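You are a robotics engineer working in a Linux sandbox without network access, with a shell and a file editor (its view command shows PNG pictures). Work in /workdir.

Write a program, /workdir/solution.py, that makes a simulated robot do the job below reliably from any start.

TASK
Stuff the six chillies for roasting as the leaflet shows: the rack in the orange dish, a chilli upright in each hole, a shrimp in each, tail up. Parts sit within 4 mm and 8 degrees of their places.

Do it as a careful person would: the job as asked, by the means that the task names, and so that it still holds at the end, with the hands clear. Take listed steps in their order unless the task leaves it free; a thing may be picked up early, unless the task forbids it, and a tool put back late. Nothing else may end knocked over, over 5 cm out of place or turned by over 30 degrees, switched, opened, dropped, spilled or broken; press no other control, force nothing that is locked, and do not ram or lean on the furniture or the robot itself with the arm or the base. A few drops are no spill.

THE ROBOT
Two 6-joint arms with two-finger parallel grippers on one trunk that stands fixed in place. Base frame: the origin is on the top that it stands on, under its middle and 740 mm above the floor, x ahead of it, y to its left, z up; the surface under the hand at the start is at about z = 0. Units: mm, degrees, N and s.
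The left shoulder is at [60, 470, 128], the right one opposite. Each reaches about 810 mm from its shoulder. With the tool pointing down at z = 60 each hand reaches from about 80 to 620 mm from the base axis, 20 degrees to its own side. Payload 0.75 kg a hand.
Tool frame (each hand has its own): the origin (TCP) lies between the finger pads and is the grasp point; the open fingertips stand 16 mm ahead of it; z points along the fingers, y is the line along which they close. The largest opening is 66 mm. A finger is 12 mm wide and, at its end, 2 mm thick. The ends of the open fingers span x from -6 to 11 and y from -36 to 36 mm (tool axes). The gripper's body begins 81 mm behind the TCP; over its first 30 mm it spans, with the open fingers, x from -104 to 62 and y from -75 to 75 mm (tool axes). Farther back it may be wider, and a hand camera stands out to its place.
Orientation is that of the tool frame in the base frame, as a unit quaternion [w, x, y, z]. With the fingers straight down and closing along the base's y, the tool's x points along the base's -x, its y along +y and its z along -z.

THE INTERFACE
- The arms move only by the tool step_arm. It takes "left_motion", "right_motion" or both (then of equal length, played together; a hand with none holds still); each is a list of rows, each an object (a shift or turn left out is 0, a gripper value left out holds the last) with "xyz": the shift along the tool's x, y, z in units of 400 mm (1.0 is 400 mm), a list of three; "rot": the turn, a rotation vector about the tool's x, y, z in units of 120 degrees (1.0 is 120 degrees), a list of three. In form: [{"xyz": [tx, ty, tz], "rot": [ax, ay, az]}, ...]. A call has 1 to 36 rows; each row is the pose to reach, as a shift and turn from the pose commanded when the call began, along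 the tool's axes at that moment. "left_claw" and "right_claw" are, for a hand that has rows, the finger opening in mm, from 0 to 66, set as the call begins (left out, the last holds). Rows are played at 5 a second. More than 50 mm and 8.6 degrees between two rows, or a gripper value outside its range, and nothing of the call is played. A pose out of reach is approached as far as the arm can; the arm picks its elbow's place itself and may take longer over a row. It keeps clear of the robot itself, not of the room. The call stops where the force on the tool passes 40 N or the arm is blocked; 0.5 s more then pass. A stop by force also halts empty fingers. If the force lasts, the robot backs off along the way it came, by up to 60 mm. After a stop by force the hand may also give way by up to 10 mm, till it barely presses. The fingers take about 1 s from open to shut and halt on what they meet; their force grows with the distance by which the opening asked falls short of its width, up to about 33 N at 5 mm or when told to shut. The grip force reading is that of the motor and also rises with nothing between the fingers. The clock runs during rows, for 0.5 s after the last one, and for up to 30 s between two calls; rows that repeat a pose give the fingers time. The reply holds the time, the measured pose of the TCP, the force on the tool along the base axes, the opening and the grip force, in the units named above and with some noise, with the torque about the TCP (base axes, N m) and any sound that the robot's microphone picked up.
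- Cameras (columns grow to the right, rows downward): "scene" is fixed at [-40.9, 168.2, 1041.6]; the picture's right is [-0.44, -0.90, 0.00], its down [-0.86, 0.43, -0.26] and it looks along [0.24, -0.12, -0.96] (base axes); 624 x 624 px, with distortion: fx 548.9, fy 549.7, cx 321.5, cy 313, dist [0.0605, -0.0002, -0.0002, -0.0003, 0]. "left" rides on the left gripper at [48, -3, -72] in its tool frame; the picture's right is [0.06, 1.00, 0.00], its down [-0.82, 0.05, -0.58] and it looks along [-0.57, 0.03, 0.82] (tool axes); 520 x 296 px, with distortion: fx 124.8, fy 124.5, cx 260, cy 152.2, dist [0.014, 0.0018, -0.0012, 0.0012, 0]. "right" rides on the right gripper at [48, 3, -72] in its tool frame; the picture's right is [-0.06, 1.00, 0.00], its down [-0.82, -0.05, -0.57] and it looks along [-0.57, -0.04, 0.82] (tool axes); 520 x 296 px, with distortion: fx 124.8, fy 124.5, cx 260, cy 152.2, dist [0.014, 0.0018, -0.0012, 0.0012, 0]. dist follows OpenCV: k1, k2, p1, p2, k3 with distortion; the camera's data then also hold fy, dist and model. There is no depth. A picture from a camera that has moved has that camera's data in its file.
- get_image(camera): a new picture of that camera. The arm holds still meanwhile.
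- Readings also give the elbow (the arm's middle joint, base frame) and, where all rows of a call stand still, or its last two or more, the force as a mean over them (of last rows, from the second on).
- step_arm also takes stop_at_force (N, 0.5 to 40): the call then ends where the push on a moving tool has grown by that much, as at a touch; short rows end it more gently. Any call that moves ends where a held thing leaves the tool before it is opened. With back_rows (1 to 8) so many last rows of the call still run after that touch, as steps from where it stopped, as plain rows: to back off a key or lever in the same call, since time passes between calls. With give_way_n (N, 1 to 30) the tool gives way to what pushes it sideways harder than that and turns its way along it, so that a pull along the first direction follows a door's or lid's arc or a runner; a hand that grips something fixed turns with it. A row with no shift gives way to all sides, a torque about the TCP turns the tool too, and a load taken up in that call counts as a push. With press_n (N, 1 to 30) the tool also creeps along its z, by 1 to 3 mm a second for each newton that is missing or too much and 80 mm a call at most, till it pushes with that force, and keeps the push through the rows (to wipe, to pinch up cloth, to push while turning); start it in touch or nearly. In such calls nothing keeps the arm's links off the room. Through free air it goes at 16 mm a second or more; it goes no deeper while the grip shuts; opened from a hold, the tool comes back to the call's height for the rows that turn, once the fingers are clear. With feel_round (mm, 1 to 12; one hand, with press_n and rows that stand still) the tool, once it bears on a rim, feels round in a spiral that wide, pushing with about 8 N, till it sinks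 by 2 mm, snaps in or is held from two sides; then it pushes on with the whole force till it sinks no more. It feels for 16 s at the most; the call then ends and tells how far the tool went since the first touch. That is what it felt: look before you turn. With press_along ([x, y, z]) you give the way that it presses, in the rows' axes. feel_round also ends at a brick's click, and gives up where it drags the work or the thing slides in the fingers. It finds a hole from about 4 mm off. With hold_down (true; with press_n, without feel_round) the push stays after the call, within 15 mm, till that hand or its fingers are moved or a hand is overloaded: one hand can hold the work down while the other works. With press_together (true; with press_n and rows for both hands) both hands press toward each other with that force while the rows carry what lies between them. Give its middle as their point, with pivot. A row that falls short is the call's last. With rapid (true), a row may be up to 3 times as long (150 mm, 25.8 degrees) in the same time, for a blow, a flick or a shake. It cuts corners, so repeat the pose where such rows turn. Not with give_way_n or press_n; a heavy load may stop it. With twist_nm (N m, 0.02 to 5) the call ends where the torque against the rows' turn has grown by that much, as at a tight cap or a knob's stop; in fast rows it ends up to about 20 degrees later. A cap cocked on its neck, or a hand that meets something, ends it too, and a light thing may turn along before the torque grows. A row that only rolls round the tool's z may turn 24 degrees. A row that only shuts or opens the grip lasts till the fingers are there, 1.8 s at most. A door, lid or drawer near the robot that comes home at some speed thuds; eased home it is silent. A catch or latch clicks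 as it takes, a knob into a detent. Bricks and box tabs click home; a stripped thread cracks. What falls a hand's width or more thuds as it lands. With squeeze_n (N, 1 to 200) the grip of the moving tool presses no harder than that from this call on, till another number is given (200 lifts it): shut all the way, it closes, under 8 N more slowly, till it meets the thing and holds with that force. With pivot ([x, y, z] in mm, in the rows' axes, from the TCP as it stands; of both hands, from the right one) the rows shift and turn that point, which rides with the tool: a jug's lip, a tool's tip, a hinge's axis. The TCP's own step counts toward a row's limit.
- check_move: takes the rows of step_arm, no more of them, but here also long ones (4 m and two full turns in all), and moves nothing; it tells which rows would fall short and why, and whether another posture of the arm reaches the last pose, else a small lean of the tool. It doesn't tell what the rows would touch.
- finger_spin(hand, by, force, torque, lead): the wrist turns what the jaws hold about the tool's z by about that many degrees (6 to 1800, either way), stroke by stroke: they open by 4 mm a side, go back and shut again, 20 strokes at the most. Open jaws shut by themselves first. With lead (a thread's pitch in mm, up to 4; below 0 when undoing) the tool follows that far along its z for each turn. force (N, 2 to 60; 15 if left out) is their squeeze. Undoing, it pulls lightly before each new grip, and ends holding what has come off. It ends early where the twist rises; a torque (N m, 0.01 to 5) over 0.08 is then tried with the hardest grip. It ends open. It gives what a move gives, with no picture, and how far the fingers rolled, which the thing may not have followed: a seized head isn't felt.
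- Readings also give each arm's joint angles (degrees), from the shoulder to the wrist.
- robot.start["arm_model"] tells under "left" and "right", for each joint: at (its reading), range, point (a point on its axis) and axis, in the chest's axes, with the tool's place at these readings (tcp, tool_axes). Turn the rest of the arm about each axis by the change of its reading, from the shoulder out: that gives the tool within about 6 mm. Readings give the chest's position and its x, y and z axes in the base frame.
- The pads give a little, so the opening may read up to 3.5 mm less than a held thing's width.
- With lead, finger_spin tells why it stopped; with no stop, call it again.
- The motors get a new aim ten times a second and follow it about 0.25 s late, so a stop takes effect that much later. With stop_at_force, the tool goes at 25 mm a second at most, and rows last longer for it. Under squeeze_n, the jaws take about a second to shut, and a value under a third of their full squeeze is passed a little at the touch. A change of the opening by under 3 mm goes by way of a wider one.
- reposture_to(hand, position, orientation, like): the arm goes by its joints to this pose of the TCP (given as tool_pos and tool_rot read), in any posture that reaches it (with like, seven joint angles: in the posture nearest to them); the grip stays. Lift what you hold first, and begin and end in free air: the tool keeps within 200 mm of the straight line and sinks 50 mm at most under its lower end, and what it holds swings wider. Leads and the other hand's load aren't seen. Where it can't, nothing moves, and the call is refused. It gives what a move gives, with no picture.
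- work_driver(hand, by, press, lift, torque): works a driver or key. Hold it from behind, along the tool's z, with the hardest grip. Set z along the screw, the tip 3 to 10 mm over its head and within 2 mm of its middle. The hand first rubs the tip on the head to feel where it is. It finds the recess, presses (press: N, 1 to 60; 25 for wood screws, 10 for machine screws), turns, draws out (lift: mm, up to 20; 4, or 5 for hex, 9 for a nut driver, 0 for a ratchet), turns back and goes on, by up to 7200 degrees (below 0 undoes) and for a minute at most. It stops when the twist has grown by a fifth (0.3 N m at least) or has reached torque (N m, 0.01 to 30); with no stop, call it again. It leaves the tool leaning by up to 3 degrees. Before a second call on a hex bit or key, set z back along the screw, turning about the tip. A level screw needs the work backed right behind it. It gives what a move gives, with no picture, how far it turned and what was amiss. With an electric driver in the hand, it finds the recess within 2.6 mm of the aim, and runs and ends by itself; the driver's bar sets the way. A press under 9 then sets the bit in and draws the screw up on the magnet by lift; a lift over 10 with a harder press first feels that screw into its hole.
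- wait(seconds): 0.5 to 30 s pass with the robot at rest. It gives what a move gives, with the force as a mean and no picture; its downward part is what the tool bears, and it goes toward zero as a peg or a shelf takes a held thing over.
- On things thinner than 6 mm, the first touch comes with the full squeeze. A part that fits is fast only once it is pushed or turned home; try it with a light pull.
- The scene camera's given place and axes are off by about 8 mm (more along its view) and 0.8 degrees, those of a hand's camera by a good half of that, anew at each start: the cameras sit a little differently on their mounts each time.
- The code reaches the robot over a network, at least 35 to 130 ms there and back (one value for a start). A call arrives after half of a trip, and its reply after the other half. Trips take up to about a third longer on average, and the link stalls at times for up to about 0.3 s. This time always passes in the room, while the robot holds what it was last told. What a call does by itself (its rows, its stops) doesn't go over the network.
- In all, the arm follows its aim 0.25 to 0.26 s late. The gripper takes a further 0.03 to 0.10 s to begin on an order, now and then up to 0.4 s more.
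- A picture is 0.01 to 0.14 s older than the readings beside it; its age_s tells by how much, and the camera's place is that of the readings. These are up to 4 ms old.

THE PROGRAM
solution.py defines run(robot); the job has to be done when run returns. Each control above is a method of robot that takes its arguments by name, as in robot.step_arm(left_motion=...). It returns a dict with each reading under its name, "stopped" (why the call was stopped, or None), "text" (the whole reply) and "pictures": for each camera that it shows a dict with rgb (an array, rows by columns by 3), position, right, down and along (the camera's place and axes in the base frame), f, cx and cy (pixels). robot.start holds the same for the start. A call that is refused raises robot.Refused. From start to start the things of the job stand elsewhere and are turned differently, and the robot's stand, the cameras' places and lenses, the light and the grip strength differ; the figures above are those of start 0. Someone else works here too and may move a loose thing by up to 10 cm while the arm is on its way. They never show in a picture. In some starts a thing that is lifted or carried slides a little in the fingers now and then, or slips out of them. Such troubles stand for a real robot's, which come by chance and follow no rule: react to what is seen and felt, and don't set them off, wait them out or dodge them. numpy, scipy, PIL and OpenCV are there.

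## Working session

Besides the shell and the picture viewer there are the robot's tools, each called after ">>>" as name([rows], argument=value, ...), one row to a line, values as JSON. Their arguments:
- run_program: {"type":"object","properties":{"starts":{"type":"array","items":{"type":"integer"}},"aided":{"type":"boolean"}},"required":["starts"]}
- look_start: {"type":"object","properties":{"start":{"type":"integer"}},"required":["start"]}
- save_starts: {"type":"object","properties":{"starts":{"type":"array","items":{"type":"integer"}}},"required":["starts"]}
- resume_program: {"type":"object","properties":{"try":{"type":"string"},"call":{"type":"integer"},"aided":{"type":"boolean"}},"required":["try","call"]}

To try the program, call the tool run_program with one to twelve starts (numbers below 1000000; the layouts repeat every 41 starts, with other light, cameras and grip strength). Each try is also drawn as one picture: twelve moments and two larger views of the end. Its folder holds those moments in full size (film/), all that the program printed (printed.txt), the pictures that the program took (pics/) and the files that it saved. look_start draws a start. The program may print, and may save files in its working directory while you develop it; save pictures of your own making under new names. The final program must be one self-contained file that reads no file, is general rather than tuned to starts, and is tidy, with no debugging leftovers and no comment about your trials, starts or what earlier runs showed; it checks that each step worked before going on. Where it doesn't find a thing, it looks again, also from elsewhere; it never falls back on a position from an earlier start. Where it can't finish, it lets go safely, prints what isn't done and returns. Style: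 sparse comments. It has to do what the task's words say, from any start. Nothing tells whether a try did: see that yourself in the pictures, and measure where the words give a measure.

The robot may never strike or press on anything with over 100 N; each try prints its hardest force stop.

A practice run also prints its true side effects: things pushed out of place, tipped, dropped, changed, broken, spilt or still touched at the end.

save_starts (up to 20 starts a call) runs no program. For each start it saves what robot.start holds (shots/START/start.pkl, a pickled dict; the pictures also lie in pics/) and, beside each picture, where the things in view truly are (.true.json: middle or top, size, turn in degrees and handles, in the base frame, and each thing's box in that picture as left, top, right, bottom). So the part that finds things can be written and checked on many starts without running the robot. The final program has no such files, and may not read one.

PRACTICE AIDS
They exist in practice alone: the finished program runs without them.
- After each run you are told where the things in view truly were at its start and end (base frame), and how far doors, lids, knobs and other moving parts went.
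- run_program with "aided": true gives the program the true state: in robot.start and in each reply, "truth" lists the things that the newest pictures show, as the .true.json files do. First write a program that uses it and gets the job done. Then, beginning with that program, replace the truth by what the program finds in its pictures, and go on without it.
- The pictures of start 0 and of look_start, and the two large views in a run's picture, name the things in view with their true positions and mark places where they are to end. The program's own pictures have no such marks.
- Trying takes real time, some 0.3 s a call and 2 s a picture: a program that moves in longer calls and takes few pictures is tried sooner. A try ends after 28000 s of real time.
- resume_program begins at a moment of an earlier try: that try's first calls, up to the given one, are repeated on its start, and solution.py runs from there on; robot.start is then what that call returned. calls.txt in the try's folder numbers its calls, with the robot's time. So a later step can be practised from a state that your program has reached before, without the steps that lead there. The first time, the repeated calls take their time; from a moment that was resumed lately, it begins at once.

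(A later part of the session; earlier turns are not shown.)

```bash
cd /workdir; cat src/arm.py; cat src/food.py
```

```text
# -------------------------------------------------------------------- arms

ROW_MM, ROW_DEG = 42.0, 7.5
SHOULDER_NM = 11.5  # near this load the shoulder lifts only slowly


class Lag:
    """How far each joint rests from its command: sag and friction, learnt on the way."""

    def __init__(self):
        self.gain = np.array([[0, 0, 0.15, 0], [0, -0.13, 0.25, 0.08], [0, -0.13, 0.22, 0.07],
                              [0, -0.7, 0.15, 0], [0, -0.5, 0.18, 0], [0, 0, 0.22, 0]], float)
        spread = np.array([[0.2, 0, 0.08, 0], [0.3, 0.05, 0.15, 0.03], [0.3, 0.05, 0.15, 0.03],
                           [0.3, 0.4, 0.08, 0], [0.3, 0.4, 0.08, 0], [0.3, 0, 0.1, 0]])
        self.cov = np.array([np.diag(s ** 2) for s in spread])

    @staticmethod
    def terms(load, way):
        return np.stack([np.ones(6), load, way, way * np.abs(load)], 1)

    def predict(self, load, way):
        return (self.terms(load, way) * self.gain).sum(1)

    def learn(self, load, way, seen, moved):
        f = self.terms(load, way)
        self.cov[:, 0, 0] += 0.04 ** 2
        stuck = (seen - self.predict(load, way)) * way > 0
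        for j in np.flatnonzero(moved | stuck):
            k = self.cov[j] @ f[j] / (f[j] @ self.cov[j] @ f[j] + 0.15 ** 2)
            self.gain[j] += k * np.clip(seen[j] - f[j] @ self.gain[j], -0.8, 0.8)
            self.cov[j] -= np.outer(k, f[j] @ self.cov[j])


MOUNTS = {"left": pose(rot([-28.08, -26.41, 83.61]), [47.5, -2.85, -71.05]),
          "right": pose(rot([-26.85, -28.52, 90.22]), [47.45, 2.75, -71.75])}

# What the readings don't know: joint zeros, the foot's place and tilt, flex, the camera's seat.
ZEROS, FOOT, TILT, FLEX, SEAT = slice(0, 6), slice(6, 9), slice(9, 11), slice(11, 15), slice(15, 21)
ERROR_SPREAD = np.array([1.5, 1, 1, 4, 1.5, 3.5, 3, 3, 1.2, 0.4, 0.4, 0.04, 0.06, 0.35, 0.35, 0.3, 0.3, 0.3, 3, 3, 6])


def twist(x):
    return pose(rot(x[:3]), x[3:6])


def turn_columns(C, ways, points):
    """The camera's motion, in its own axes, per degree of turn about these lines."""
    return np.vstack([(ways @ C[:3, :3]).T, np.radians(np.cross(ways, C[:3, 3] - points) @ C[:3, :3]).T])


def shift_columns(C):
    return np.vstack([np.zeros((3, 3)), C[:3, :3].T])


class Arm:
    """Joint angles are the motors' readings; poses are true ones, as far as `error` is known."""

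    def __init__(self, robot, side):
        self.robot, self.side, self.chain = robot, side, Chain(side)
        self.error = np.zeros(21)
        self.lag = Lag()
        self.held, self.load = None, 0.0
        self.take(robot.start)
        self.forget_command()

    def take(self, reply):
        side = self.side
        self.reply = reply
        read = pose(Rotation.from_quat(np.roll(reply[side + "_tool_rot"], -1)).as_matrix(), reply[side + "_tool_pos"])
        self.q = self.chain.nearest(read, np.delete(reply[side + "_joint angles"], 2))
        self.opening, self.squeeze = reply[side + "_opening"], reply[side + "_finger_force"]
        self.force = np.array(reply[side + "_force"])

    def forget_command(self):
        self.way = np.zeros(6)
        self.command = self.chain.forward(self.q + self.lag.predict(self.chain.weight(self.q, self.load), self.way))

    def foot(self, error):
        R, ground = rot(np.r_[error[TILT], 0]), self.chain.shoulder * [1, 1, 0]
        return pose(R, ground + error[FOOT] - R @ ground)

    def bent(self, q, error):
        return q + error[ZEROS] + np.r_[0, error[FLEX], 0] * self.chain.weight(q)

    def tool(self, q, error=None):
        error = self.error if error is None else error
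        return self.foot(error) @ self.chain.forward(self.bent(q, error))

    @property
    def T(self):
        return self.tool(self.q)

    @property
    def mount(self):
        return MOUNTS[self.side] @ twist(self.error[SEAT])

    def camera(self, q, error):
        """The camera's pose, and how it moves with each entry of `error`."""
        C = self.tool(q, error) @ MOUNTS[self.side] @ twist(error[SEAT])
        F = self.foot(error)
        ways, points = self.chain.axes(self.bent(q, error))
        joints = turn_columns(C, ways @ F[:3, :3].T, apply(F, points))
        tilt = turn_columns(C, np.eye(3)[:2], self.chain.shoulder * [1, 1, 0])
        return C, np.hstack([joints, shift_columns(C), tilt, (joints * self.chain.weight(q))[:, 1:5], np.eye(6)])

    def solve(self, T, margin=6.0):
        """Readings that give this pose, with the wrist bent the usual way; None if there are none."""
        q = self.chain.solve(inv(self.foot(self.error)) @ T)
        if q is None:
            return None
        q = 2 * q - self.bent(q, self.error)
        return q if np.all(q > LIMITS[:, 0] + margin) and np.all(q < LIMITS[:, 1] - margin) else None

    def play(self, poses, **options):
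        rows = []
        for P in poses:
            D = inv(self.command) @ P
            rows.append({"xyz": (D[:3, 3] / 400).tolist(), "rot": (rotvec(D[:3, :3]) / 120).tolist()})
        self.take(self.robot.step_arm(**{self.side + "_motion": rows}, **options))
        self.command = poses[-1]
        if self.reply["stopped"]:
            self.forget_command()
        return not self.reply["stopped"]

    def follow(self, path, free=True, rest=1, **options):
        """Go through these joint angles, leading each joint by its lag. False if the arm was stopped."""
        begin, last, way = self.q, self.q, self.way
        before, poses = self.chain.nearest(self.command, self.q), []
        for q in path:
            going = np.abs(q - last) > 0.06
            way, last = np.where(going, np.sign(q - last), way), np.where(going, q, last)
            aim = q + self.lag.predict(self.chain.weight(q, self.load), way)
            if len(path) == 1 and np.abs(q - begin).max() < 2:
                onward = np.where(way == self.way, before + 1.2 * (q - begin), aim)
                aim = np.where(going, onward, before)
            poses += self.rows_between(before, aim)
            before = aim
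        poses += poses[-1:] * rest
        for i in range(0, len(poses), 36):
            if not self.play(poses[i:i + 36], **options):
                return False
        self.way = way
        if free:
            self.lag.learn(self.chain.weight(self.q, self.load), way, before - self.q, (self.q - begin) * way > 0.1)
        return True

    def rows_between(self, a, b):
        lift = (a[1] - b[1]) / max(0.7, 3 * (SHOULDER_NM - self.chain.weight(a, self.load)[1]))
        n = max(1, int(np.ceil(max(np.abs(b - a).max() / 9, lift))))
        while True:
            poses = [self.chain.forward(a + (b - a) * i / n) for i in range(n + 1)]
            worst = np.max([np.divide(gap(A, B), (ROW_MM, ROW_DEG)) for A, B in zip(poses, poses[1:])])
            if worst <= 1:
                return poses[1:]
            n = max(n + 1, int(n * worst))

    def line(self, T, step=15.0, start=None):
        """Joint angles along a straight line to T; None if a part of it is out of reach."""
        start = self.T if start is None else start
        mm, deg = gap(start, T)
        n = int(max(1, np.ceil(mm / step), np.ceil(deg / 6)))
        path = [self.solve(blend(start, T, (i + 1) / n), 1.0) for i in range(n)]
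        return None if any(q is None for q in path) else path

    def adjust(self, move, point, first_joint, weights=1.0, **options):
        """Shift a point of the tool and turn the tool a little, by the joints from this one on."""
        ways, points = self.chain.axes(self.q)
        J = np.vstack([np.radians(np.cross(ways, apply(self.T, point) - points)).T, ways.T]) * (np.arange(6) >= first_joint)
        weighted = J.T * weights
        return self.follow([self.q + np.linalg.solve(weighted @ J + 0.05 * np.eye(6), weighted @ move)], **options)

    def creep(self, shift, point):
        """A small level shift by the wrist, which sticks least."""
        return self.adjust(np.r_[shift, 0, 0, 0], point, 3, [1, 1, 0, 0.2, 0.2, 1], free=False)

    def settle(self, T, within=1.5, point=(0, 0, 0)):
        """Close in on a pose, judged at a point of the tool."""
        for slack in (1, 1.1, 1.3, 1.6, 2):
            miss = np.r_[apply(T, point) - apply(self.T, point), rotvec(T[:3, :3] @ self.T[:3, :3].T)]
            mm, deg = np.linalg.norm(miss.reshape(2, 3), axis=1)
            rough = abs(miss[2]) > slack * max(within, 1.3) or deg > slack * 1.5
            if not rough and np.linalg.norm(miss[:2]) < slack * within or mm > 2.5 and self.force @ unit(miss[:3]) < -12:
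                break
            coarse = mm > 4 or deg > 1.5
            if not (self.adjust(miss, point, 0 if coarse else 2) if rough or coarse else self.creep(miss[:3], point)):
                return False
        return True

    def grip(self, opening, squeeze=200, rows=4):
        self.play([self.command] * rows, squeeze_n=squeeze, **{self.side + "_claw": opening})
        return self.opening


# ------------------------------------------------------------------- parts

FLOOR = 4.0


@dataclass(eq=False)
class Hold:
    """A way to grip: where on the part, and how far in from the fingertips."""
    frame: np.ndarray
    depth: float
    opening: float
    width: tuple
    release: float
    squeeze: float
    drops: tuple
    leans: tuple
    aside: float = 0.0
    cost: float = 0.0


class Rack:
    name, colour, tone, mass = "rack", None, "glow", 0.35
    top = Hold(pose(None, [0, 0, DECK]), 12, 48, (22, 36), 42, 200, (0,), range(-30, 31, 5))
    balls = np.array([[x, y, z, 4] for x in np.linspace(-90, 90, 7) for y in (-55, 0, 55) for z in (4, 38)], float)

    @staticmethod
    def outline(eye):
        return EDGES["rack"], np.zeros(len(EDGES["rack"]), bool)


class Tab:
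    """An end of the rack, by which it can be slid with the chillies in it."""
    name, mass, balls = "rack", 0.0, np.array([[0.0, 0, 60, 1]])
    top = Hold(pose(None, [0, 0, 58]), 5, 54, (34, 46), 52, 15, (0,), range(-30, 31, 10))


class Handle:
    """The nearer of the dish's two handles: all that shows well of it once the rack is in."""
    colour, tone = "orange", "redness"

    @staticmethod
    def outline(eye):
        return HANDLE * [np.sign(eye[0]), np.sign(eye[0]), 1], np.ones(len(HANDLE), bool)


class Food:
    mass = 0.02

    def __init__(self):
        self.balls, self.outline, self.board = self.shape.balls, self.shape.outline, self.name + " board"

    def seat(self, hole):
        """Its place in the rack's frame, with its x pointing outward."""
        x, y, _ = HOLES[hole]
        return flat_pose(x, y, 90 * np.sign(y), self.level)

    def lying(self, x, y, yaw, rest, ground):
        turn, height = self.rests[rest]
        R = rot([0, 0, yaw]) @ rot(turn)
        return pose(R, [x, y, ground + height] - R @ self.middle)

    def centre(self, T):
        return apply(T, self.middle)

    def guesses(self, view, ground, cell=2.0):
        """Where such things seem to lie, as (score, x, y, yaw, rest), best first."""
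        found, (x, y) = [], stencil_grid(56, cell)
        low, high = view.C[:2, 3] - 300, view.C[:2, 3] + 300
        for rest in range(len(self.rests)):
            T = self.lying(0, 0, 0, rest, 0)
            centres = apply(T, self.shape.centres)
            out = np.hypot(x[..., None] - centres[:, 0], y[..., None] - centres[:, 1]) - self.shape.radii
            stencils = self.stencils(out.min(axis=2) < 0, np.abs(out.min(axis=2) - 6) < 4, out.argmin(axis=2))
            edges = self.outline(apply(inv(T), 400 * UP))[0] @ T[:3, :3].T + [T[:3, 3], [0, 0, 0]]
            hits = view.scan(stencils, edges, ground + self.rests[rest][1], cell, range(0, 360, 10), low, high, 30)
            found += [(*hit, rest) for hit in hits if hit[0] > 0.3]
        return sorted(found, reverse=True)[:12]


class Chilli(Food):
    """Its frame has the tip for its origin and z toward the mouth."""
    name, shape, colour, tone, bar, standing_bar = "chilli", Pod(), "yellow", "glow", 0.62, 0.55
    middle, rests, level, turns = (0, 0, 44), [([0, 81, 0], 14.3)], 0.0, (0, 180)
    sides = (Hold(pose(None, [0, 0, 60]), 7, 52, (27, 38), 43, 15, (3,), range(20, 46, 5)),
             Hold(pose(None, [0, 0, 68]), 3, 18, (1, 10), 14, 15, (3,), (45, 50, 55), aside=13, cost=40))
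    top = Hold(pose(None, [0, 0, 62]), 5, 46, (27, 38), 43, 12, (1.5,), range(-30, 31, 10))

    @staticmethod
    def stencils(inside, outside, ring):
        return {"yellow": balanced(inside, outside)}


class Shrimp(Food):
    """Its frame has the head's end for its origin, z along the straight part and x toward the tail."""
    name, shape, colour, tone, bar, standing_bar = "shrimp", Curl(), None, "flush", 0.7, 0.63
    middle, rests, level, turns = (18, 0, 32), [([-92, 0, 0], 8.3), ([92, 0, 0], 8.3)], 33.9, (0,)
    sides = (Hold(pose(rot([0, 6, 0]), [0, 0, 37]), 3, 36, (10, 21), 28, 12, (9, 12, 15, 18, 21), range(25, 46, 5)),)
    top = Hold(pose(None, [5, 0, 50]), 6, 32, (9, 21), 30, 15, (2,), range(-30, 31, 10))

    @staticmethod
    def stencils(inside, outside, ring):
        body, tail = inside & (ring <= 25), inside & (ring > 25)
        return {"flesh": balanced(body, outside, 0.65), "red": balanced(tail, body, 0.35)}


RACK, TAB, CHILLI, SHRIMP = Rack(), Tab(), Chilli(), Shrimp()


class Part:
    """Its pose is kept against what carries it: a board, the rack, a hand or the top itself."""

    def __init__(self, kind, carrier, T):
        self.kind, self.hole, self.hold = kind, None, None
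        self.put(T, carrier)

    def put(self, T, carrier=None):
        self.carrier = carrier or self.carrier
        self.local = inv(self.carrier()) @ T

    @property
    def T(self):
        return self.carrier() @ self.local

    @property
    def centre(self):
        return self.kind.centre(self.T)
```

```bash
cd /workdir; cat src/bench.py
```

```text
# ------------------------------------------------------------------- bench

# Views for the left arm, mirrored for the right: target, distance, the tool's heading, and the way and angle of the slant.
TOUR = [((260, 290), 370, 180, 0, 0), ((230, 30), 320, 180, -90, 12), ((400, 20), 290, 180, 0, 20), ((280, 130), 330, -90, -90, 15),
        ((280, 300), 290, 90, 0, 20), ((290, 40), 250, 135, -60, 30), ((270, 290), 270, -135, -90, 25), ((300, 0), 230, -120, -30, 25)]
FLATS = ("shrimp board", "dish", "rack", "chilli board")
OPEN, LEAFLET_BAR = 66, 0.55


class Setback(Exception):
    """A step went wrong; it may be tried again."""


class Bench:
    """What is known of the things on the top, and the ways to move among them and look at them."""

    def __init__(self, robot):
        self.robot = robot
        self.arms = [Arm(robot, "right"), Arm(robot, "left")]
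        self.world = World(self.arms)
        self.parts, self.parked, self.doubted = [], set(), set()
        self.leaflet, self.leaflet_score = flat_pose(460, 0, -90), LEAFLET_BAR
        self.charted, self.seated, self.fallen, self.views = False, False, False, {}

    def carrier(self, name):
        return partial(self.world.spot, name) if name else pose

    def lying(self, food):
        return [part for part in self.parts if part.kind is food and part.hole is None and all(part is not arm.held for arm in self.arms)]

    def standing(self, food, hole):
        return next((part for part in self.parts if part.kind is food and part.hole == hole), None)

    def count(self, food):
        return sum(part.kind is food for part in self.parts)

    def nearer_arm(self, point):
        return min(self.arms, key=lambda arm: np.linalg.norm(arm.chain.shoulder - point))

    def room(self, mover, skip=()):
        room = Room()
        room.posts += [(0, 0, radius, top) for radius, top in ((62, 50), (48, 130), (32, 1100))]
        room.box(self.leaflet @ pose(rot([-20, 0, 0])), [-350, -8, -50], [350, 200, 290])
        for arm in self.arms:
            room.posts += [(*arm.chain.shoulder[:2], radius, top) for radius, top in ((116, 84), (76, 190))]
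            if arm is not mover and arm not in skip:
                room.add(arm_balls(arm, arm.q, np.vstack([HAND_BALLS, [[0, 0, -35, 55]]])))
        frames = [(name, self.world.spot(name)) for name in self.world.known if name not in skip]
        if self.seated and "dish" not in skip:
            frames.append(("dish", shifted(self.world.spot("rack"), -FLOOR * UP)))
        for part in self.parts:
            if part.kind is RACK and part not in skip:
                frames.append(("rack", part.T))
            elif part not in skip:
                room.add(placed(part.T, part.kind.balls))
        for name, T in frames:
            for low, high in BOXES[name]:
                room.box(T, low, high)
        return room

    def free_space(self, arm, skip=()):
        """The room to keep clear of; while things are unaccounted for, it takes in all that may stand on the top."""
        room = self.room(arm, (arm.held, *skip))
        if not self.charted:
            room.box(pose(), [100, -600, 0], [520, 600, 110 if any(part.hole is not None for part in self.parts) else 80])
        return room

    @staticmethod
    def balls(arm):
        hand = hand_balls(arm.opening)
        return hand if arm.held is None else np.vstack([hand, placed(arm.held.local, arm.held.kind.balls)])

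    # Moving

    def check(self, arm, went):
        part = arm.held
        if part is not None and not (part.hold.width[0] < arm.opening < part.hold.width[1] and arm.squeeze > 3):
            self.lose(arm)
            raise Setback(f"the {part.kind.name} left the fingers")
        if not went:
            raise Setback(f"the {arm.side} arm was stopped: {arm.reply['stopped']}")

    def lose(self, arm):
        part, arm.held, arm.load = arm.held, None, 0.0
        self.parts.remove(part)
        self.fallen = part.kind is RACK
        arm.grip(part.hold.release)

    def travel(self, arm, q):
        route = None if q is None else find_route(arm, self.free_space(arm), q, self.balls(arm))
        if route is None:
            raise Setback(f"the {arm.side} arm has no clear way")
        self.parked.discard(arm)
        self.check(arm, arm.follow(route, rest=2))

    def reach(self, arm, T, step=12.0, within=None, point=(0, 0, 0), **options):
        path = arm.line(T, step)
        if path is None:
            raise Setback(f"the {arm.side} arm doesn't reach")
        self.check(arm, arm.follow(path, **options))
        if within:
            self.check(arm, arm.settle(T, within, point))
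        return apply(arm.T, point) - apply(T, point)

    def park(self, arm):
        if arm not in self.parked:
            self.travel(arm, arm.solve(pose(tool_axes(180, 0), [300, arm.chain.shoulder[1], 220])))
            self.parked.add(arm)

    def other(self, arm):
        return self.arms[arm is self.arms[0]]

    def make_way(self, arm):
        if self.other(arm).held is None:
            self.park(self.other(arm))

    def open_wide(self, arm):
        if arm.held is None and arm.opening < OPEN - 3:
            arm.grip(OPEN, rows=2)

    # Looking

    def look(self, arm):
        view = View(arm, self.robot.get_image(camera=arm.side)["pictures"][arm.side])
        if not self.charted and arm.opening > OPEN - 3:
            self.world.seat_camera(view)
        view.shown, missed = self.world.absorb(view, lambda name: self.room(arm, [name]))
        self.doubted = (self.doubted | missed) - view.shown
        self.views[arm] = view
        return view

    def prospect(self, arm, q, name):
        """How much of a flat thing's outline, lengthwise and across, a picture from q would show."""
        now, arm.q = arm.q, q
        room = self.room(arm, [name])
        edges = self.world.in_sight(self.views[arm], name, arm.camera(q, arm.error)[0], self.world.x, lambda name: room)
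        arm.q = now
        lengthwise = np.sum(np.abs(edges[:, 1, 0]) > 0.7)
        return np.sqrt(lengthwise * (len(edges) - lengthwise))

    def peer(self, arm, name, options, tries=2):
        """Look for a partly hidden thing from the best of these postures, till it shows where it was thought."""
        room, balls = self.free_space(arm), self.balls(arm)
        options = [q for q in options if q is not None and strain(q) < 3 and clearance(arm, room, q, balls) > 25]
        options.sort(key=lambda q: np.abs(q - arm.q).sum() / 25 - min(self.prospect(arm, q, name), 35))
        for q in options[:tries]:
            self.travel(arm, q)
            view = self.look(arm)
            if name in view.shown:
                return view
        return None

    def glance(self, arm, target, *wish):
        self.make_way(arm)
        self.open_wide(arm)
        q = gaze(arm, self.free_space(arm), self.balls(arm), np.asarray(target, float), *wish)
        if q is None:
            return None
        self.travel(arm, q)
        return self.look(arm)

    def tour(self, arm, shift=0.0):
        side = np.sign(arm.chain.shoulder[1])
        for (x, y), distance, head, toward, slant in TOUR:
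            view = self.glance(arm, (x - shift / 2, side * (y + shift), 0), distance, side * head, side * toward, slant)
            if view is not None:
                yield view

    def admit(self, view, name):
        """Look for a flat thing in a picture. Of its two like ways round, it gets the one nearer to what it had."""
        world, before = self.world, self.world.x[SPOTS[name]][2]

        def guesses(lift):
            return [(x, y, before + wrap(yaw - before, 180)) for score, x, y, yaw in flat_guesses(view, name, lift)[:3] if score > 0.36]

        places = guesses(world.stance[name][2, 3])
        if name == "rack" and self.fallen:
            # It may have come down on the dish's rim or on a board's edge.
            starts = [flat_pose(*place, lift) for lift in (0, 13, 26) for place in guesses(lift)]
            fits = [self.measure(RACK, T, raised(T, DECK), [8, 5, 3, 5, 5, 6], [view], [name]) for T in starts]
            fits = [found for found in fits if found.quality > 0.7 and found.count > 90]
            if not fits:
                return False
            place, world.stance[name] = split(max(fits, key=lambda found: found.quality).T)
            places = [place]
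            if max(gap(world.stance[name], pose())) < 2.5:
                world.stance[name] = pose()
        found = world.admit(view, name, places, lambda name: self.room(view.arm, [name]))
        if found:
            self.doubted.discard(name)
        return found

    def survey(self):
        """Find the flat things, and from them how each arm differs from its readings."""
        world = self.world
        for arm in self.arms:
            before = world.x.copy(), world.P.copy(), set(world.known)
            for shift in (0, 50, -50):
                agreed = 0
                for view in self.tour(arm, shift):
                    agreed += min(len(view.shown), 2)
                    for name in FLATS:
                        if name not in world.known and (world.known or name == FLATS[0] or shift):
                            self.admit(view, name)
                    if "rack" in world.known:
                        for score, *place in leaflet_guesses(view, world.x[SPOTS["rack"]][0] + 50):
                            if score > self.leaflet_score:
                                self.leaflet, self.leaflet_score = flat_pose(*place), score
                if agreed >= 7 and not self.doubted:
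                    break
                world.keep(before[0].copy(), before[1].copy())
                world.known, self.doubted = set(before[2]), set()
            else:
                raise Setback(f"the {arm.side} hand's pictures don't agree with each other")
        self.doubted.clear()
        self.locate(*(name for name in FLATS if name not in world.known))
        if self.leaflet_score == LEAFLET_BAR:
            self.leaflet[0, 3] = 15 + max(apply(world.spot(name), EDGES[name][:, 0])[:, 0].max() for name in FLATS)
        self.charted = True

    def locate(self, *names):
        """Find these flat things anew: first near where they were, then anywhere."""
        world, charted = self.world, self.charted
        missing = [name for name in FLATS if name in names]
        world.known -= set(missing)
        self.charted = False
        lookers = [self.other(arm) if arm.held.kind is RACK else arm for arm in self.arms if arm.held is not None]
        try:
            while missing:
                last = world.spot(missing[0])[:3, 3]
                arms = lookers or sorted(self.arms, key=lambda arm: arm is not self.nearer_arm(last))
                near = (self.glance(arms[0], last, 300, head) for head in (180, 130, -130) if last.any())
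                for view in chain(filter(None, near), *(self.tour(arm, shift) for shift in (0, 60) for arm in arms)):
                    missing = [name for name in missing if not self.admit(view, name)]
                    if not missing:
                        return
                raise Setback("not found: " + ", ".join(missing))
        finally:
            self.charted = charted

    def confirm(self, arm, *names):
        """Make sure that these flat things stand where they were thought."""
        unsure = [name for name in names if name in self.doubted or name not in self.world.known]
        if unsure and all(name in self.world.known for name in unsure):
            view = self.glance(arm, self.world.spot(unsure[0])[:3, 3], 240, 180)
            unsure = [name for name in unsure if view is None or name not in view.shown]
        if unsure:
            self.locate(*unsure)

    def ground(self, x, y):
        """What a thing at this spot lies on, and how high that is."""
        for name, height in (("rack", DECK), ("dish", FLOOR), ("chilli board", BOARD), ("shrimp board", BOARD)):
            T = self.world.spot(name)
            if name in self.world.known and np.all(np.abs(apply(inv(T), [x, y, 0])[:2]) < BOXES[name][0][1][:2]):
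                return name, T[2, 3] + height
        return None, 0.0

    def measure(self, kind, guess, pivot, spread, views, skip):
        hides = self.room(views[0].arm, skip).hides
        return fit(kind, guess, pivot, spread, [(view, hides) for view in views])

    def measure_lying(self, food, T, view, skip, wide=1.0):
        return self.measure(food, T, pose(None, food.centre(T)), [1, 1, 5 * wide, 3.5 * wide, 3.5 * wide, 0.7], [view], skip)

    def in_full_view(self, view, food, T, skip, within):
        eye, pts = view.C[:3, 3], apply(T, food.shape.centres)
        distance = np.linalg.norm(eye - food.centre(T))
        seen = view.clear(view.pixels(pts), 6) & ~self.room(view.arm, skip).hides(eye, pts)
        return seen.mean() > 0.8 and distance < within and eye[2] - food.centre(T)[2] > 0.6 * distance

    def review(self, view, food, wanted=None):
        """Bring the list of lying parts up to date with a picture."""
        for part in self.lying(food):
            if part is wanted or self.in_full_view(view, food, part.T, [part], 240):
                found = self.measure_lying(food, part.T, view, [part])
                if found.quality > food.bar - 0.14 * (part is wanted and gap(found.T, part.T)[0] < 7) and found.count > 20:
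                    part.put(found.T)
                elif part is wanted or found.quality < food.bar - 0.15:
                    self.parts.remove(part)
        for level in (0.7 * BOARD, FLOOR + DECK):
            for _, x, y, yaw, rest in food.guesses(view, level) if self.count(food) < 6 else []:
                name, ground = self.ground(x, y)
                T = food.lying(x, y, yaw, rest, ground)
                if abs(ground - level) < 10 and self.count(food) < 6 and self.is_new(food, T) and self.in_full_view(view, food, T, [], 330):
                    tries = [self.measure_lying(food, food.lying(x, y, yaw + turn, rest, ground), view, [], 1.6) for turn in food.turns]
                    found = max(tries, key=lambda found: found.quality)
                    if found.quality > food.bar and self.is_new(food, found.T):
                        self.parts.append(Part(food, self.carrier(name), found.T))

    def is_new(self, food, T):
        room = Room()
        for part in self.parts:
            room.add(placed(part.T, part.kind.balls))
        return np.median(room.gaps(placed(T, food.balls * [1, 1, 1, 0]))) > 2

    def search(self, food):
        """Look till all six are accounted for: on their board, round the dish, and then everywhere."""
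        board, dish = self.world.spot(food.board), self.world.spot("rack" if self.seated else "dish")
        spots = [board[:3, 3] + [x, y, 0] for x, y in ((-70, 0), (-100, 70), (-100, -70), (10, 70), (10, -70), (50, 0))]
        spots += [(board[:3, 3] + dish[:3, 3]) / 2] + [apply(dish, [x, y, 0]) for x, y in ((0, 0), (0, 110), (0, -110), (140, 0), (-140, 0))]
        spots += sorted((np.array([x, y, 0.0]) for x in (150, 290, 430) for y in range(-560, 561, 160)),
                        key=lambda spot: np.linalg.norm(spot - board[:3, 3]))
        for k, spot in enumerate(spots):
            if self.count(food) == 6:
                return
            view = self.glance(self.nearer_arm(spot + 0.3 * board[:3, 3]), spot, 210, 180 + 25 * ((k + 1) % 3 - 1))
            if view is not None:
                self.review(view, food)
```

```bash
cd /workdir; cat dev/hooks.py; cat dev/exp_prod.py
```

```text
# ---- dev hooks
import pickle, time, traceback
np.set_printoptions(precision=1, suppress=True, linewidth=220)
LIMIT=1500; LOG=[]; TR=[]; STATE={'truth':None,'t':0,'depth':0}
TN={'dish':'roasting dish','rack':'chilli rack','chilli board':'chilli board','shrimp board':'shrimp board'}
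def note(*a):
    TR.append(f"{len(LOG)-1:4d} {STATE['t']:5.0f}s "+' '*STATE['depth']+' '.join(str(x) for x in a))
def strip(d):
    d=dict(d)
    if d.get('pictures'): d['pictures']={k:{a:b for a,b in p.items() if a!='rgb'} for k,p in d['pictures'].items()}
    return d
class Rec:
    def __init__(s,r): s.r=r; s.start=r.start; s.Refused=r.Refused; LOG.append(('start',None,strip(r.start)))
    def __getattr__(s,n):
        def f(**k):
            if len(LOG)>LIMIT: raise RuntimeError('call limit')
            try: d=getattr(s.r,n)(**k)
            except s.Refused as e:
                LOG.append((n,k,{'refused':str(e)})); note('REFUSED',n,e); raise
            LOG.append((n,k,strip(d))); STATE['t']=d.get('t',STATE['t'])
            if n=='get_image': STATE['truth']=d.get('truth')
            if d.get('stopped'): note('STOPPED',d['stopped'])
            for line in d['text'].split('\n'):
                if any(w in line for w in('sound','heard','thud','short','click')) and n!='check_move': note('TEXT',line[:200])
            return d
        return f
def show(x):
    if isinstance(x,Arm): return x.side
    if isinstance(x,Part): return f'<{x.kind.name} {x.hole} {(x.kind.centre(x.T) if isinstance(x.kind,Food) else x.T[:3,3])}>'
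    if isinstance(x,(Food,Rack)): return x.name
    if isinstance(x,Plan): return f'Plan({x.score:.0f},{show(x.arm)},{show(x.part)}'+(',wall' if getattr(x.how,'aside',0) else '')+')'
    if isinstance(x,Fit): return f'Fit(n{x.count},q{x.quality:.2f})'
    if isinstance(x,(bool,int,str,type(None),np.bool_)): return str(x)
    if isinstance(x,float): return f'{x:.2f}'
    if isinstance(x,np.ndarray): return str(x) if x.ndim==1 else f'@{x[:3,3]}'
    return '_'
def traced(cls,name,before=True,after=None):
    if not hasattr(cls,name): return
    f=getattr(cls,name)
    def g(self,*a,**k):
        if before: note(name,*[show(x) for x in a])
        STATE['depth']+=1; t0=time.process_time()
        try: r=f(self,*a,**k)
        except Setback as e:
            note('SETBACK in',name,e); raise
        finally: STATE['depth']-=1
        if after: after(self,r,time.process_time()-t0,*a)
        return r
    setattr(cls,name,g)
def true_centre(part): return apply(part.T,(0,0,36) if part.kind is CHILLI else (18,0,32))
def versus(part):
    if part.kind is RACK: ts=[t for t in STATE['truth'] or [] if t['name']==TN['rack']]; c=apply(part.T,[0,0,35])
    else: ts=[t for t in STATE['truth'] or [] if part.kind.name in t['name'] and t['name'][0] in 'hw']; c=true_centre(part)
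    if not ts: return f'{c}'
    t=min(ts,key=lambda t:np.linalg.norm(c-t['centre']))
    return f"{c} err {c-t['centre']} tilt {angle(part.T[:3,2],UP):.1f}/{t['tilt']} yaw {bearing(part.T[:3,0]):.0f}/{t['yaw']}"
SNAPS={}
def carrier_name(J,p):
    c=p.carrier
    for a in J.arms:
        if a.held is p: return a.side
    return c.args[0] if isinstance(c,partial) else None
def hold_index(p): return None if p.hold is None else -1 if p.hold is p.kind.top else p.kind.sides.index(p.hold)
def state_of(J):
    W=J.world
    return dict(x=W.x.copy(),P=W.P.copy(),stance=dict(W.stance),fallen=J.fallen,known=set(W.known),leaflet=J.leaflet.copy(),charted=J.charted,seated=J.seated,doubted=set(J.doubted),
        arms=[(a.q.copy(),a.opening,a in J.parked,a.command.copy(),a.way.copy(),a.lag.gain.copy(),a.lag.cov.copy(),a.load) for a in J.arms],
        parts=[('tab' if p.kind is TAB else p.kind.name,p.hole,p.local.copy(),carrier_name(J,p),hold_index(p)) for p in J.parts],truth=STATE['truth'],
        done=[(p.kind.name,p.hole) for p in J.kept if p in J.parts],drift=J.drift.copy(),unchecked=set(J.unchecked))
def load_state(J,s):
    W=J.world; W.keep(s['x'].copy(),s['P'].astype(float)); W.stance=dict(s['stance']) if 'stance' in s else {n:pose(None,[0,0,h]) for n,h in s['height'].items()}; J.fallen=s.get('fallen',False); W.known=set(s['known'])
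    J.leaflet,J.charted,J.seated,J.doubted,J.unchecked=s['leaflet'],s['charted'],s['seated'],set(s['doubted']),set(s['unchecked'])
    K={'tab':TAB,'rack':RACK,'chilli':CHILLI,'shrimp':SHRIMP}; J.drift=s.get('drift',pose())
    for a,(q,o,p,c,w,g,cov,load) in zip(J.arms,s['arms']):
        a.q,a.opening,a.command,a.way,a.lag.gain,a.lag.cov,a.load=q,o,c,w,g.copy(),cov.copy(),load
        if p: J.parked.add(a)
    for kn,hole,local,car,hi in s['parts']:
        arm=next((a for a in J.arms if a.side==car),None)
        p=Part(K[kn],(lambda a=arm:a.T) if arm else J.carrier(car),pose()); p.local=local; p.hole=hole; J.parts.append(p)
        p.hold=None if hi is None else p.kind.top if hi==-1 else p.kind.sides[hi]
        if arm: arm.held=p
        if (kn,hole) in s['done']: J.kept.add(p)
    J.truth=s['truth']
def snap(J,view):
    s=state_of(J); s['P']=s['P'].astype('f4'); s['view']=(view.arm.side,view.q.copy(),view.C.copy(),set(view.shown)); SNAPS[len(LOG)-1]=s
MARKS={}
def after_look(J,view,dt,arm):
    snap(J,view)
    o=[]
    for n in sorted(view.shown):
        t=[t for t in STATE['truth'] or [] if t['name']==TN[n]]; x=J.world.x[SPOTS[n]]
        o.append(n[:2]+(str(np.r_[x[:2]-t[0]['centre'][:2],wrap(x[2]-t[0]['yaw'],180)]) if t else ''))
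    note('look',arm.side,arm.T[:3,3],*o,'DOUBT' if J.doubted else '',*J.doubted,f'{dt:.1f}s')

def truth_of(J,hole,T=None):
    T=T or STATE['truth']
    if not T: return ''
    r=[t for t in T if t['name']=='chilli rack']
    if r: STATE['rack']=r[0]
    rack=STATE['rack']; a=np.radians(rack['yaw']); X=np.array([np.cos(a),np.sin(a)]); X*=np.sign(-X[1]); Y=np.array([-X[1],X[0]])
    s=1 if hole<3 else -1; H=np.array(rack['centre'][:2])+HOLES[hole][0]*X+HOLES[hole][1]*Y; o=''
    for t in T:
        c=np.array(t['centre'])
        if t['name'][0]=='h' and np.linalg.norm(c[:2]-H)<12: o+=f" C t{t['tilt']} z{c[2]:.0f}"
    for t in T:
        c=np.array(t['centre']); w=np.radians(t['yaw'])
        if t['name'][0]=='w' and np.linalg.norm(c[:2]-20*np.array([np.cos(w),np.sin(w)])-H)<20:
            spin=(t['yaw']-np.degrees(np.arctan2(*(s*Y)[::-1]))+180)%360-180
            o+=f" | S t{t['tilt']} spin{spin:.0f} out{(c[:2]-H)@Y*s-18:.1f} sd{(c[:2]-H)@X:.1f} z{c[2]:.0f}"
    return o

def est(J,hole):
    c,s=J.standing(CHILLI,hole),J.standing(SHRIMP,hole)
    if c is None: return 'empty'
    o=f"C{J.posture(c)[0][:2]}"
    if s: R=inv(c.T)@s.T; o+=f" S{J.posture(s)[0]} c{J.posture(s)[1]} r{rotvec(R[:3,:3])[1]:.1f} h{R[:3,3]-[0,0,33.9]}"
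    return o
def rk():
    T=STATE['truth'] or []; r,d=[next((t for t in T if t['name']==n),None) for n in('chilli rack','roasting dish')]
    return f"R{r['centre'][0]-d['centre'][0]:.0f},{r['centre'][1]-d['centre'][1]:.0f},{(r['yaw']-d['yaw']+90)%180-90:.0f}" if r and d else 'R?'
def hook():
    def marked(name):
        f=getattr(Job,name)
        def g(J,*a):
            MARKS[len(LOG)-1]=state_of(J); return f(J,*a)
        setattr(Job,name,g)
    for n in 'fetch inspect nestle straighten seat_rack'.split(): marked(n)
    for n in 'survey locate search lift_rack bring_rack lower_rack seat_rack fetch lay_down deliver stand inspect regrip straighten nudge_rack nestle release lift_out fill recover close_on withdraw lose set_down set_right audit peer confirm'.split(): traced(Job,n)
    traced(Job,'look',False,after_look)
    traced(Job,'admit',False,lambda J,r,dt,v,n: r and note('admit',n,J.world.x[SPOTS[n]],f'{dt:.1f}s'))
    for n in 'plan_rack plan_fetch plan_regrip plan_rest'.split(): traced(Job,n,False,lambda J,r,dt,*a,n=n:note(n,show(r),f'{dt:.1f}s'))
    traced(Job,'is_crooked',False,lambda J,r,dt,p,*a:p.kind is SHRIMP and note('crooked',p.hole,p.kind.name,r,*J.posture(p)))
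    traced(Job,'best_stop',False,lambda J,r,dt,*a: J.holder() and note('best_stop',r))
    global fit
    real_fit=fit
    def fit(outline,guess,*a,**k):
        r=real_fit(outline,guess,*a,**k); STATE.setdefault('fits',[]).append(f'n{r.count},q{r.quality:.2f},{gap(r.T,guess)[0]:.0f}mm,{gap(r.T,guess)[1]:.0f}d'); return r
    def fits(): return ' '.join(STATE.pop('fits',[]))
    traced(Job,'measure_held',False,lambda J,r,dt,*v: note('held',r,versus(v[0].arm.held),fits()))
    traced(Job,'review',False,lambda J,r,dt,v,food,*a: note('review',food.name,J.count(food),*([versus(a[0])] if a and a[0] is not None else []),fits(),f'{dt:.1f}s'))
    def mis(J,r,dt):
        T=STATE['truth'] or []; a,b=[next((t['centre'][:2] for t in T if t['name']==TN[n]),[np.nan]*2) for n in('rack','dish')]
        note('misfit',show(float(r)),J.world.x[SPOTS['rack']]-J.world.x[SPOTS['dish']],'true',np.subtract(a,b),fits()); note('#misfit',show(float(r)),rk())
    traced(Job,'rack_misfit',False,mis)
    def insp(J,r,dt,hole):
        note('fits',fits()); note('#insp',hole,rk(),truth_of(J,hole),'||',est(J,hole))
        for food in(CHILLI,SHRIMP):
            p=J.standing(food,hole)
            if p: note('stands',food.name,versus(p),'posture',*J.posture(p))
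    traced(Job,'inspect',False,insp)
    0 and traced(Job,'sight_mouth',False,lambda J,r,dt,arm,hole: note('#mouth',hole,rk(),truth_of(J,hole),'||',r,'back',apply(inv(J.seat(hole))@arm.held.T,[0,0,33])[:2],'head',(inv(J.seat(hole))@arm.held.T)[:3,3],'cam%+d'%np.sign(apply(inv(J.seat(hole)),J.views[arm].C[:3,3])[0]),'rack' in J.views[arm].shown))
    traced(Job,'reach',False,lambda J,r,dt,arm,T,*a: note('reach',T[:3,3],'miss',r,'F',np.array(arm.reply[arm.side+'_force']),'o',arm.opening))
    traced(Job,'travel',False,lambda J,r,dt,arm,q: note('travel',arm.side,q.round(),f'{dt:.1f}s'))
    traced(Arm,'grip',False,lambda A,r,dt,*a: note('grip',*a,'->',r))
hook()
real_run=run
def run(robot):
    try: real_run(Rec(robot))
    except Exception: print(traceback.format_exc()[-400:]); note(traceback.format_exc())
    finally:
        pickle.dump(LOG,open('log.pkl','wb')); pickle.dump(SNAPS,open('snaps.pkl','wb')); pickle.dump(MARKS,open('marks.pkl','wb')); open('trace.txt','w').write('\n'.join(TR)+'\n')
        print('calls',len(LOG),'t',STATE['t'])

# ---- prod experiment
COUNT=[0]
def plog(J,tag,arm,hole,axes,look=True):
    m=J.sight_mouth(arm,hole) if look else None
    corner=apply(inv(J.seat(hole))@arm.T,pad(0)-[5.1*np.sign(axes[0,0]),0,0])
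    T=LOG[-1][2].get('truth')
    note('#prod',tag,hole,rk(),truth_of(J,hole,T),'||',m,'corner',corner,'o',arm.opening,'f',arm.squeeze,'cam%+d'%np.sign(axes[0,0]))
    return m
VARS=[('W',24,14,2),('G',46,0,1),('W',20,12,2),('W',24,14,5),('G',46,0,2),('W',21,12,1),('W',21,12,4)]
def prod(J,hole):
    kind,w,w2,f=VARS[COUNT[0]%len(VARS)]; COUNT[0]+=1; tag=f'{kind}{w}f{f}'
    _,arm,_,_,axes=J.plan_prod(hole)
    J.make_way(arm)
    if kind=='W':
        J.travel(arm,arm.solve(raised(J.wedge(hole,axes,7,w),HOVER),1.0)); J.look(arm)
        arm.grip(w,rows=2)
        T=J.wedge(hole,axes,7,w)
        J.reach(arm,T,10,1.5); plog(J,tag+' down',arm,hole,axes)
        J.reach(arm,J.wedge(hole,axes,-2.5,w),3,free=False); plog(J,tag+' push',arm,hole,axes)
        arm.grip(w2,f,rows=8); plog(J,tag+' shut',arm,hole,axes)
        arm.grip(w2,f,rows=6); plog(J,tag+' wait',arm,hole,axes,False)
        arm.grip(30); plog(J,tag+' open',arm,hole,axes)
    else:
        def at(m): return J.seat(hole)@tool_at(axes,np.array([0.85*m,0,65.0]),4)
        J.travel(arm,arm.solve(raised(at(0),HOVER),1.0)); J.look(arm)
        arm.grip(w,rows=2)
        J.reach(arm,at(0),10,1.0); plog(J,tag+' down',arm,hole,axes)
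        arm.grip(0,f,rows=10); plog(J,tag+' shut',arm,hole,axes)
        J.reach(arm,at(-7.5),2,free=False); plog(J,tag+' push',arm,hole,axes)
        arm.grip(46); plog(J,tag+' open',arm,hole,axes)
    J.withdraw(arm); J.unchecked.add(hole)
Job.prod=prod
traced(Job,'prod')
def work(self):
    self.persist(self.survey, tries=2)
    for food in (CHILLI, SHRIMP): self.persist(self.search, food)
    self.persist(self.seat_rack, 2.5)
    for hole in self.order(CHILLI): self.persist(self.fill, CHILLI, hole)
    self.persist(self.seat_rack, 1.4, tries=2)
    for hole in self.order(SHRIMP): self.persist(self.fill, SHRIMP, hole)
    for turn in range(3):
        for hole in (0,5,2,3,1,4):
            def one():
                if self.standing(SHRIMP,hole) is None: return
                self.inspect(hole); self.nestle(hole); self.inspect(hole)
            if len(LOG)<1080: self.persist(one,tries=1)
    return []
Job.work=work
```

```bash
cd /workdir; cat src/shapes.py; grep -n "def find_mouth" -A45 src/*.py | cut -d- -f3- | head -70
```

```text
# ------------------------------------------------------------------ shapes

LENGTH, WAIST, MOUTH, BORE = 72.0, 28.0, 16.0, 13.7


class Shape:
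    """Rings strung along a line in the x-z plane; `radii` lie in that plane and `widths` across it."""

    def __init__(self, x, z, radii, widths):
        self.centres, self.radii = np.c_[x, 0 * x, z], radii
        self.stretch = np.c_[np.ones(len(x)), widths / radii, np.ones(len(x))]
        step = np.gradient(self.centres, axis=0)
        self.along, self.slope = unit(step), np.gradient(np.maximum(radii, widths)) / np.linalg.norm(step, axis=1)
        self.balls = np.c_[self.centres, np.maximum(radii, widths)][1:-1:3]

    def flanks(self, eye):
        """Where lines of sight graze the body: points with outward normals, and their rings."""
        d = (eye - self.centres) / self.stretch
        ahead = (d * self.along).sum(1)
        across = d - ahead[:, None] * self.along + 1e-9
        c = (self.radii + self.slope * ahead) / np.linalg.norm(across, axis=1)
        u, s = unit(across), np.sqrt(np.maximum(1 - c * c, 0))
        out = []
        for side in (1, -1):
            radial = c[:, None] * u + side * s[:, None] * np.cross(self.along, u)
            normal = unit((radial - self.slope[:, None] * self.along) / self.stretch)
            out.append(np.stack([self.centres + self.radii[:, None] * radial * self.stretch, normal], 1)[s > 0.3])
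        return np.vstack(out), np.tile(np.flatnonzero(s > 0.3), 2)

    def ring(self, k, n, radius=None):
        a = 2 * np.pi * (np.arange(n) + 0.5) / n
        radial = np.cos(a)[:, None] * np.cross([0, 1, 0], self.along[k]) + np.sin(a)[:, None] * [0, 1, 0]
        return np.stack([self.centres[k] + (radius or self.radii[k]) * radial * self.stretch[k], unit(radial / self.stretch[k])], 1)

    def end(self, k, n, eye):
        """The part of an end's rim that lies on the outline."""
        ring, out = self.ring(k, n), self.along[k] * (1 if k else -1)
        sight = unit(eye - ring[:, 0])
        side, facing = ((ring[:, 1] - self.slope[k] * self.along[k]) * sight).sum(1), sight @ out
        normal = unit(np.abs(facing)[:, None] * ring[:, 1] + np.abs(side)[:, None] * out + 1e-9)
        return np.stack([ring[:, 0], normal], 1)[side * facing < 0]

    @staticmethod
    def edges(surface, eye):
        return np.stack([surface[:, 0], unit(np.cross(eye - surface[:, 0], surface[:, 1]))], 1)


class Pod(Shape):
    def __init__(self):
        z = np.linspace(1, LENGTH, 22)
        radii = np.interp(z, (0, 3.5, 10, 20, 30, 45, 60, LENGTH), (1.1, 3.1, 6.4, 9.3, 12.2, 14.9, 16.9, MOUTH))
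        super().__init__(0 * z, z, radii, radii)
        self.balls = np.vstack([self.balls[:-1], np.c_[self.ring(-1, 8, MOUTH - 3)[:, 0] - [0, 0, 4], np.full(8, 4.5)]])

    def outline(self, eye):
        """Edges as points and directions, and which of them border the mouth's bright rim."""
        edges = self.edges(np.vstack([self.flanks(eye)[0], self.end(0, 8, eye), self.end(-1, 28, eye)]), eye)
        is_open = unit(eye - self.centres[-1])[2] > 0.25
        if is_open:
            edges = np.vstack([edges[edges[:, 0, 2] < LENGTH - 1], circle(self.centres[-1], BORE, 30) * [[1], [-1]]])
        return edges, (edges[:, 0, 2] > LENGTH - 1) & is_open


def find_mouth(view, seat):
    """Where a seated chilli's mouth lies in its seat's frame, by the bright ring of the cut; None if there is no such ring."""
    x, y = stencil_grid(8, 0.25)
    mouths, ways = np.c_[x.ravel(), y.ravel()], circle([0, 0, 0], 1, 40)[:, 0, :2]

    def ring(radius):
        z = LENGTH - mouths @ ways.T * radius / (LENGTH - WAIST)
        return sample(view.lemon, view.pixels(apply(seat, np.dstack([mouths[:, None] + radius * ways, z]))))

    inner, middle, outer = (ring((BORE + MOUTH) / 2 + mm) for mm in (-2.45, 0, 2.45))
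    score = np.sqrt(np.maximum(middle - inner, 0) * np.maximum(middle - outer, 0)).mean(axis=1)
    return np.average(mouths, 0, np.maximum(score - 0.9 * score.max(), 0)) if score.max() > 2 else None


def walled_in(eye, pts):
    """Which points in a chilli's frame don't show through its mouth."""
    depth = LENGTH - pts[:, 2:]
    passing = pts + (eye - pts) * depth / (eye[2] - pts[:, 2:])
    return (depth[:, 0] > 0) & (np.hypot(passing[:, 0], passing[:, 1]) > BORE - 2.5)


class Curl(Shape):
    root, tip = 26, 1.1

    def __init__(self, straight=36.0, bend=24.3):
        s = np.linspace(0.9, 93.1, 33)
        a = np.clip((s - straight) / bend, 0, np.pi / 2)
        rest = s - straight - a * bend
        x, z = bend * (1 - np.cos(a)) + rest * np.sin(a), straight + bend * np.sin(a) + rest * np.cos(a)
        knots, s, body = (0, 5, 14, 25, 37, 50, 62, 73, 82, 94), np.linspace(0, 94, 33), (6, 7.9, 8.6, 8.6, 8.2, 7, 5.7)
        super().__init__(x, z, np.interp(s, knots, [*body, 3.9, 3.2, 2]), np.interp(s, knots, [*body, 4.2, 5.3, 6]))

    def outline(self, eye):
        """Edges as points and directions, and which of them border the red tail."""
        (flanks, rings), head = self.flanks(eye), self.end(0, 8, eye)
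        sight, ahead = unit(eye - self.centres[self.root]), self.along[-1]
        edges, red = self.edges(np.vstack([flanks, head]), eye), np.r_[rings > self.root, np.zeros(len(head), bool)]
        if abs(sight @ ahead) < 0.85:
            across = unit(np.cross(sight, ahead))
            band = self.ring(self.root, 16)
            band = band[band[:, 1] @ unit(sight - (sight @ ahead) * ahead) > 0.5]
            band = np.stack([band[:, 0] - 1.2 * ahead, np.cross(ahead, band[:, 1])], 1)
            fan = np.array([[self.centres[-1] + self.tip * ahead + [0, y, 0], [0, np.sign(across[1]), 0] if abs(across[1]) > 0.4 else across] for y in np.linspace(-4, 4, 6)])
            edges, red = np.vstack([edges, band, fan]), np.r_[red, np.ones(len(band) + len(fan), bool)]
        seen = ~shaded(eye, edges[:, 0], np.c_[self.centres, self.radii - 1.5][:self.root - 2], both_ways=True)
        return edges[seen], red[seen]


Fit = namedtuple("Fit", "T count quality")


def fit(kind, guess, pivot, spread, sights, search=True, filled=True):
    """Lay a thing's outline on pictures, turning and shifting it about the frame `pivot` within `spread`.

    `sights` pairs each view with a test for hidden points; `filled` also counts the colour inside the outline."""
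    colour = kind.colour if filled else None
    spread, local, z = np.asarray(spread, float), inv(pivot) @ guess, np.zeros(6)

    def traces(z):
        T = pivot @ twist(z * spread) @ local
        for view, hidden in sights:
            edges, rim = kind.outline(apply(inv(T), view.C[:3, 3]))
            pts, px, normal = view.trace(edges, inv(view.C) @ T)
            ok = view.clear(px, 2) & (pts[:, 2] > 0.4 * np.linalg.norm(pts, axis=1)) & ~hidden(view.C[:3, 3], apply(T, edges[:, 0]))
            if ok.any():
                yield view, edges[ok], rim[ok], pts[ok], px[ok], normal[ok]

    def filling(view, rim, pts, px, normal):
        if colour is None:
            return 0.0
        inward = normal * view.focal[0] / pts[:, 2:]
        contrast = sum(np.sign(mm) * sample(view.likeness[colour], px + mm * inward) for mm in (-5, -2, 2, 5))
        return 0.5 * contrast[..., ~rim].sum(-1) * len(rim) / max(np.sum(~rim), 20)

    def score(Z):
        turns = Rotation.from_rotvec(Z[:, :3] * spread[:3], degrees=True).as_matrix().transpose(0, 2, 1)
        total = np.zeros(len(Z))
        for view, edges, rim, pts, _, normal in seen:
            px = view.pixels(apply(pivot, apply(local, edges[:, 0]) @ turns + (Z[:, 3:] * spread[3:])[:, None]))
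            strength = view.edge_strength(px, normal)
            if kind.tone == "flush" and rim.any():
                inner, outer = (sample(view.flush, px[:, rim] + way * normal[rim]) for way in (1.5, -1.5))
                strength[:, rim] = np.clip((inner - outer) / 0.25, 0, 1.5)
            total += strength.sum(1) + filling(view, rim, pts, px, normal)
        return total / 2

    if search:
        seen = list(traces(z))
        z = best_of_draws(score, 1.3 * np.eye(6), rounds=5, draws=200)
    for reach in (3, 3, 2, 2, 1.5):
        H, g, count, merit = np.eye(6), -z, 0, 0.0
        centre = apply(pivot, z[3:] * spread[3:])
        for view, _, rim, pts, px, normal in traces(z):
            offset, contrast = np.where(rim, find_edges(getattr(view, kind.tone), px, normal, reach), find_edges(view.soft, px, normal, reach))
            moves = np.c_[turn_columns(view.C, pivot[:3, :3].T, centre), shift_columns(view.C) @ pivot[:3, :3]]
            slopes = view.slopes(pts, normal)
            J = -slopes @ moves * spread
            weight = (contrast > 0.07) / (1 + (4 * offset / reach) ** 2)
            H, g, count = H + J.T @ (J * weight[:, None]), g + J.T @ (weight * offset), count + len(px)
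            met = np.sum((contrast > 0.07) & (np.abs(offset) < np.maximum(0.9, 0.6 * np.linalg.norm(slopes[:, 3:], axis=1))))
            share = 0 if colour is None else min(np.sum(~rim) / 20, 1)
            merit += (1 - share / 2) * met + 0.7 * filling(view, rim, pts, px, normal)
        z = z + np.linalg.solve(H, g)
    return Fit(pivot @ twist(z * spread) @ local, count, merit / max(count, 1))
src/shapes.py:66:def find_mouth(view, seat):
    """Where a seated chilli's mouth lies in its seat's frame, by the bright ring of the cut; None if there is no such ring."""
    x, y = stencil_grid(8, 0.25)
    mouths, ways = np.c_[x.ravel(), y.ravel()], circle([0, 0, 0], 1, 40)[:, 0, :2]

    def ring(radius):
        z = LENGTH - mouths @ ways.T * radius / (LENGTH - WAIST)
        return sample(view.lemon, view.pixels(apply(seat, np.dstack([mouths[:, None] + radius * ways, z]))))

    inner, middle, outer = (ring((BORE + MOUTH) / 2 + mm) for mm in (-2.45, 0, 2.45))
    score = np.sqrt(np.maximum(middle - inner, 0) * np.maximum(middle - outer, 0)).mean(axis=1)
    return np.average(mouths, 0, np.maximum(score - 0.9 * score.max(), 0)) if score.max() > 2 else None


def walled_in(eye, pts):
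    """Which points in a chilli's frame don't show through its mouth."""
    depth = LENGTH - pts[:, 2:]
    passing = pts + (eye - pts) * depth / (eye[2] - pts[:, 2:])
    return (depth[:, 0] > 0) & (np.hypot(passing[:, 0], passing[:, 1]) > BORE - 2.5)


class Curl(Shape):
    root, tip = 26, 1.1

    def __init__(self, straight=36.0, bend=24.3):
        s = np.linspace(0.9, 93.1, 33)
        a = np.clip((s - straight) / bend, 0, np.pi / 2)
        rest = s - straight - a * bend
        x, z = bend * (1 - np.cos(a)) + rest * np.sin(a), straight + bend * np.sin(a) + rest * np.cos(a)
        knots, s, body = (0, 5, 14, 25, 37, 50, 62, 73, 82, 94), np.linspace(0, 94, 33), (6, 7.9, 8.6, 8.6, 8.2, 7, 5.7)
        super().__init__(x, z, np.interp(s, knots, [*body, 3.9, 3.2, 2]), np.interp(s, knots, [*body, 4.2, 5.3, 6]))

    def outline(self, eye):
        """Edges as points and directions, and which of them border the red tail."""
        (flanks, rings), head = self.flanks(eye), self.end(0, 8, eye)
        sight, ahead = unit(eye - self.centres[self.root]), self.along[-1]
        edges, red = self.edges(np.vstack([flanks, head]), eye), np.r_[rings > self.root, np.zeros(len(head), bool)]
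        if abs(sight @ ahead) < 0.85:
            across = unit(np.cross(sight, ahead))
            band = self.ring(self.root, 16)
            band = band[band[:, 1] @ unit(sight - (sight @ ahead) * ahead) > 0.5]
            band = np.stack([band[:, 0] - 1.2 * ahead, np.cross(ahead, band[:, 1])], 1)
            fan = np.array([[self.centres[-1] + self.tip * ahead + [0, y, 0], [0, np.sign(across[1]), 0] if abs(across[1]) > 0.4 else across] for y in np.linspace(-4, 4, 6)])
            edges, red = np.vstack([edges, band, fan]), np.r_[red, np.ones(len(band) + len(fan), bool)]
        seen = ~shaded(eye, edges[:, 0], np.c_[self.centres, self.radii - 1.5][:self.root - 2], both_ways=True)
        return edges[seen], red[seen]
```

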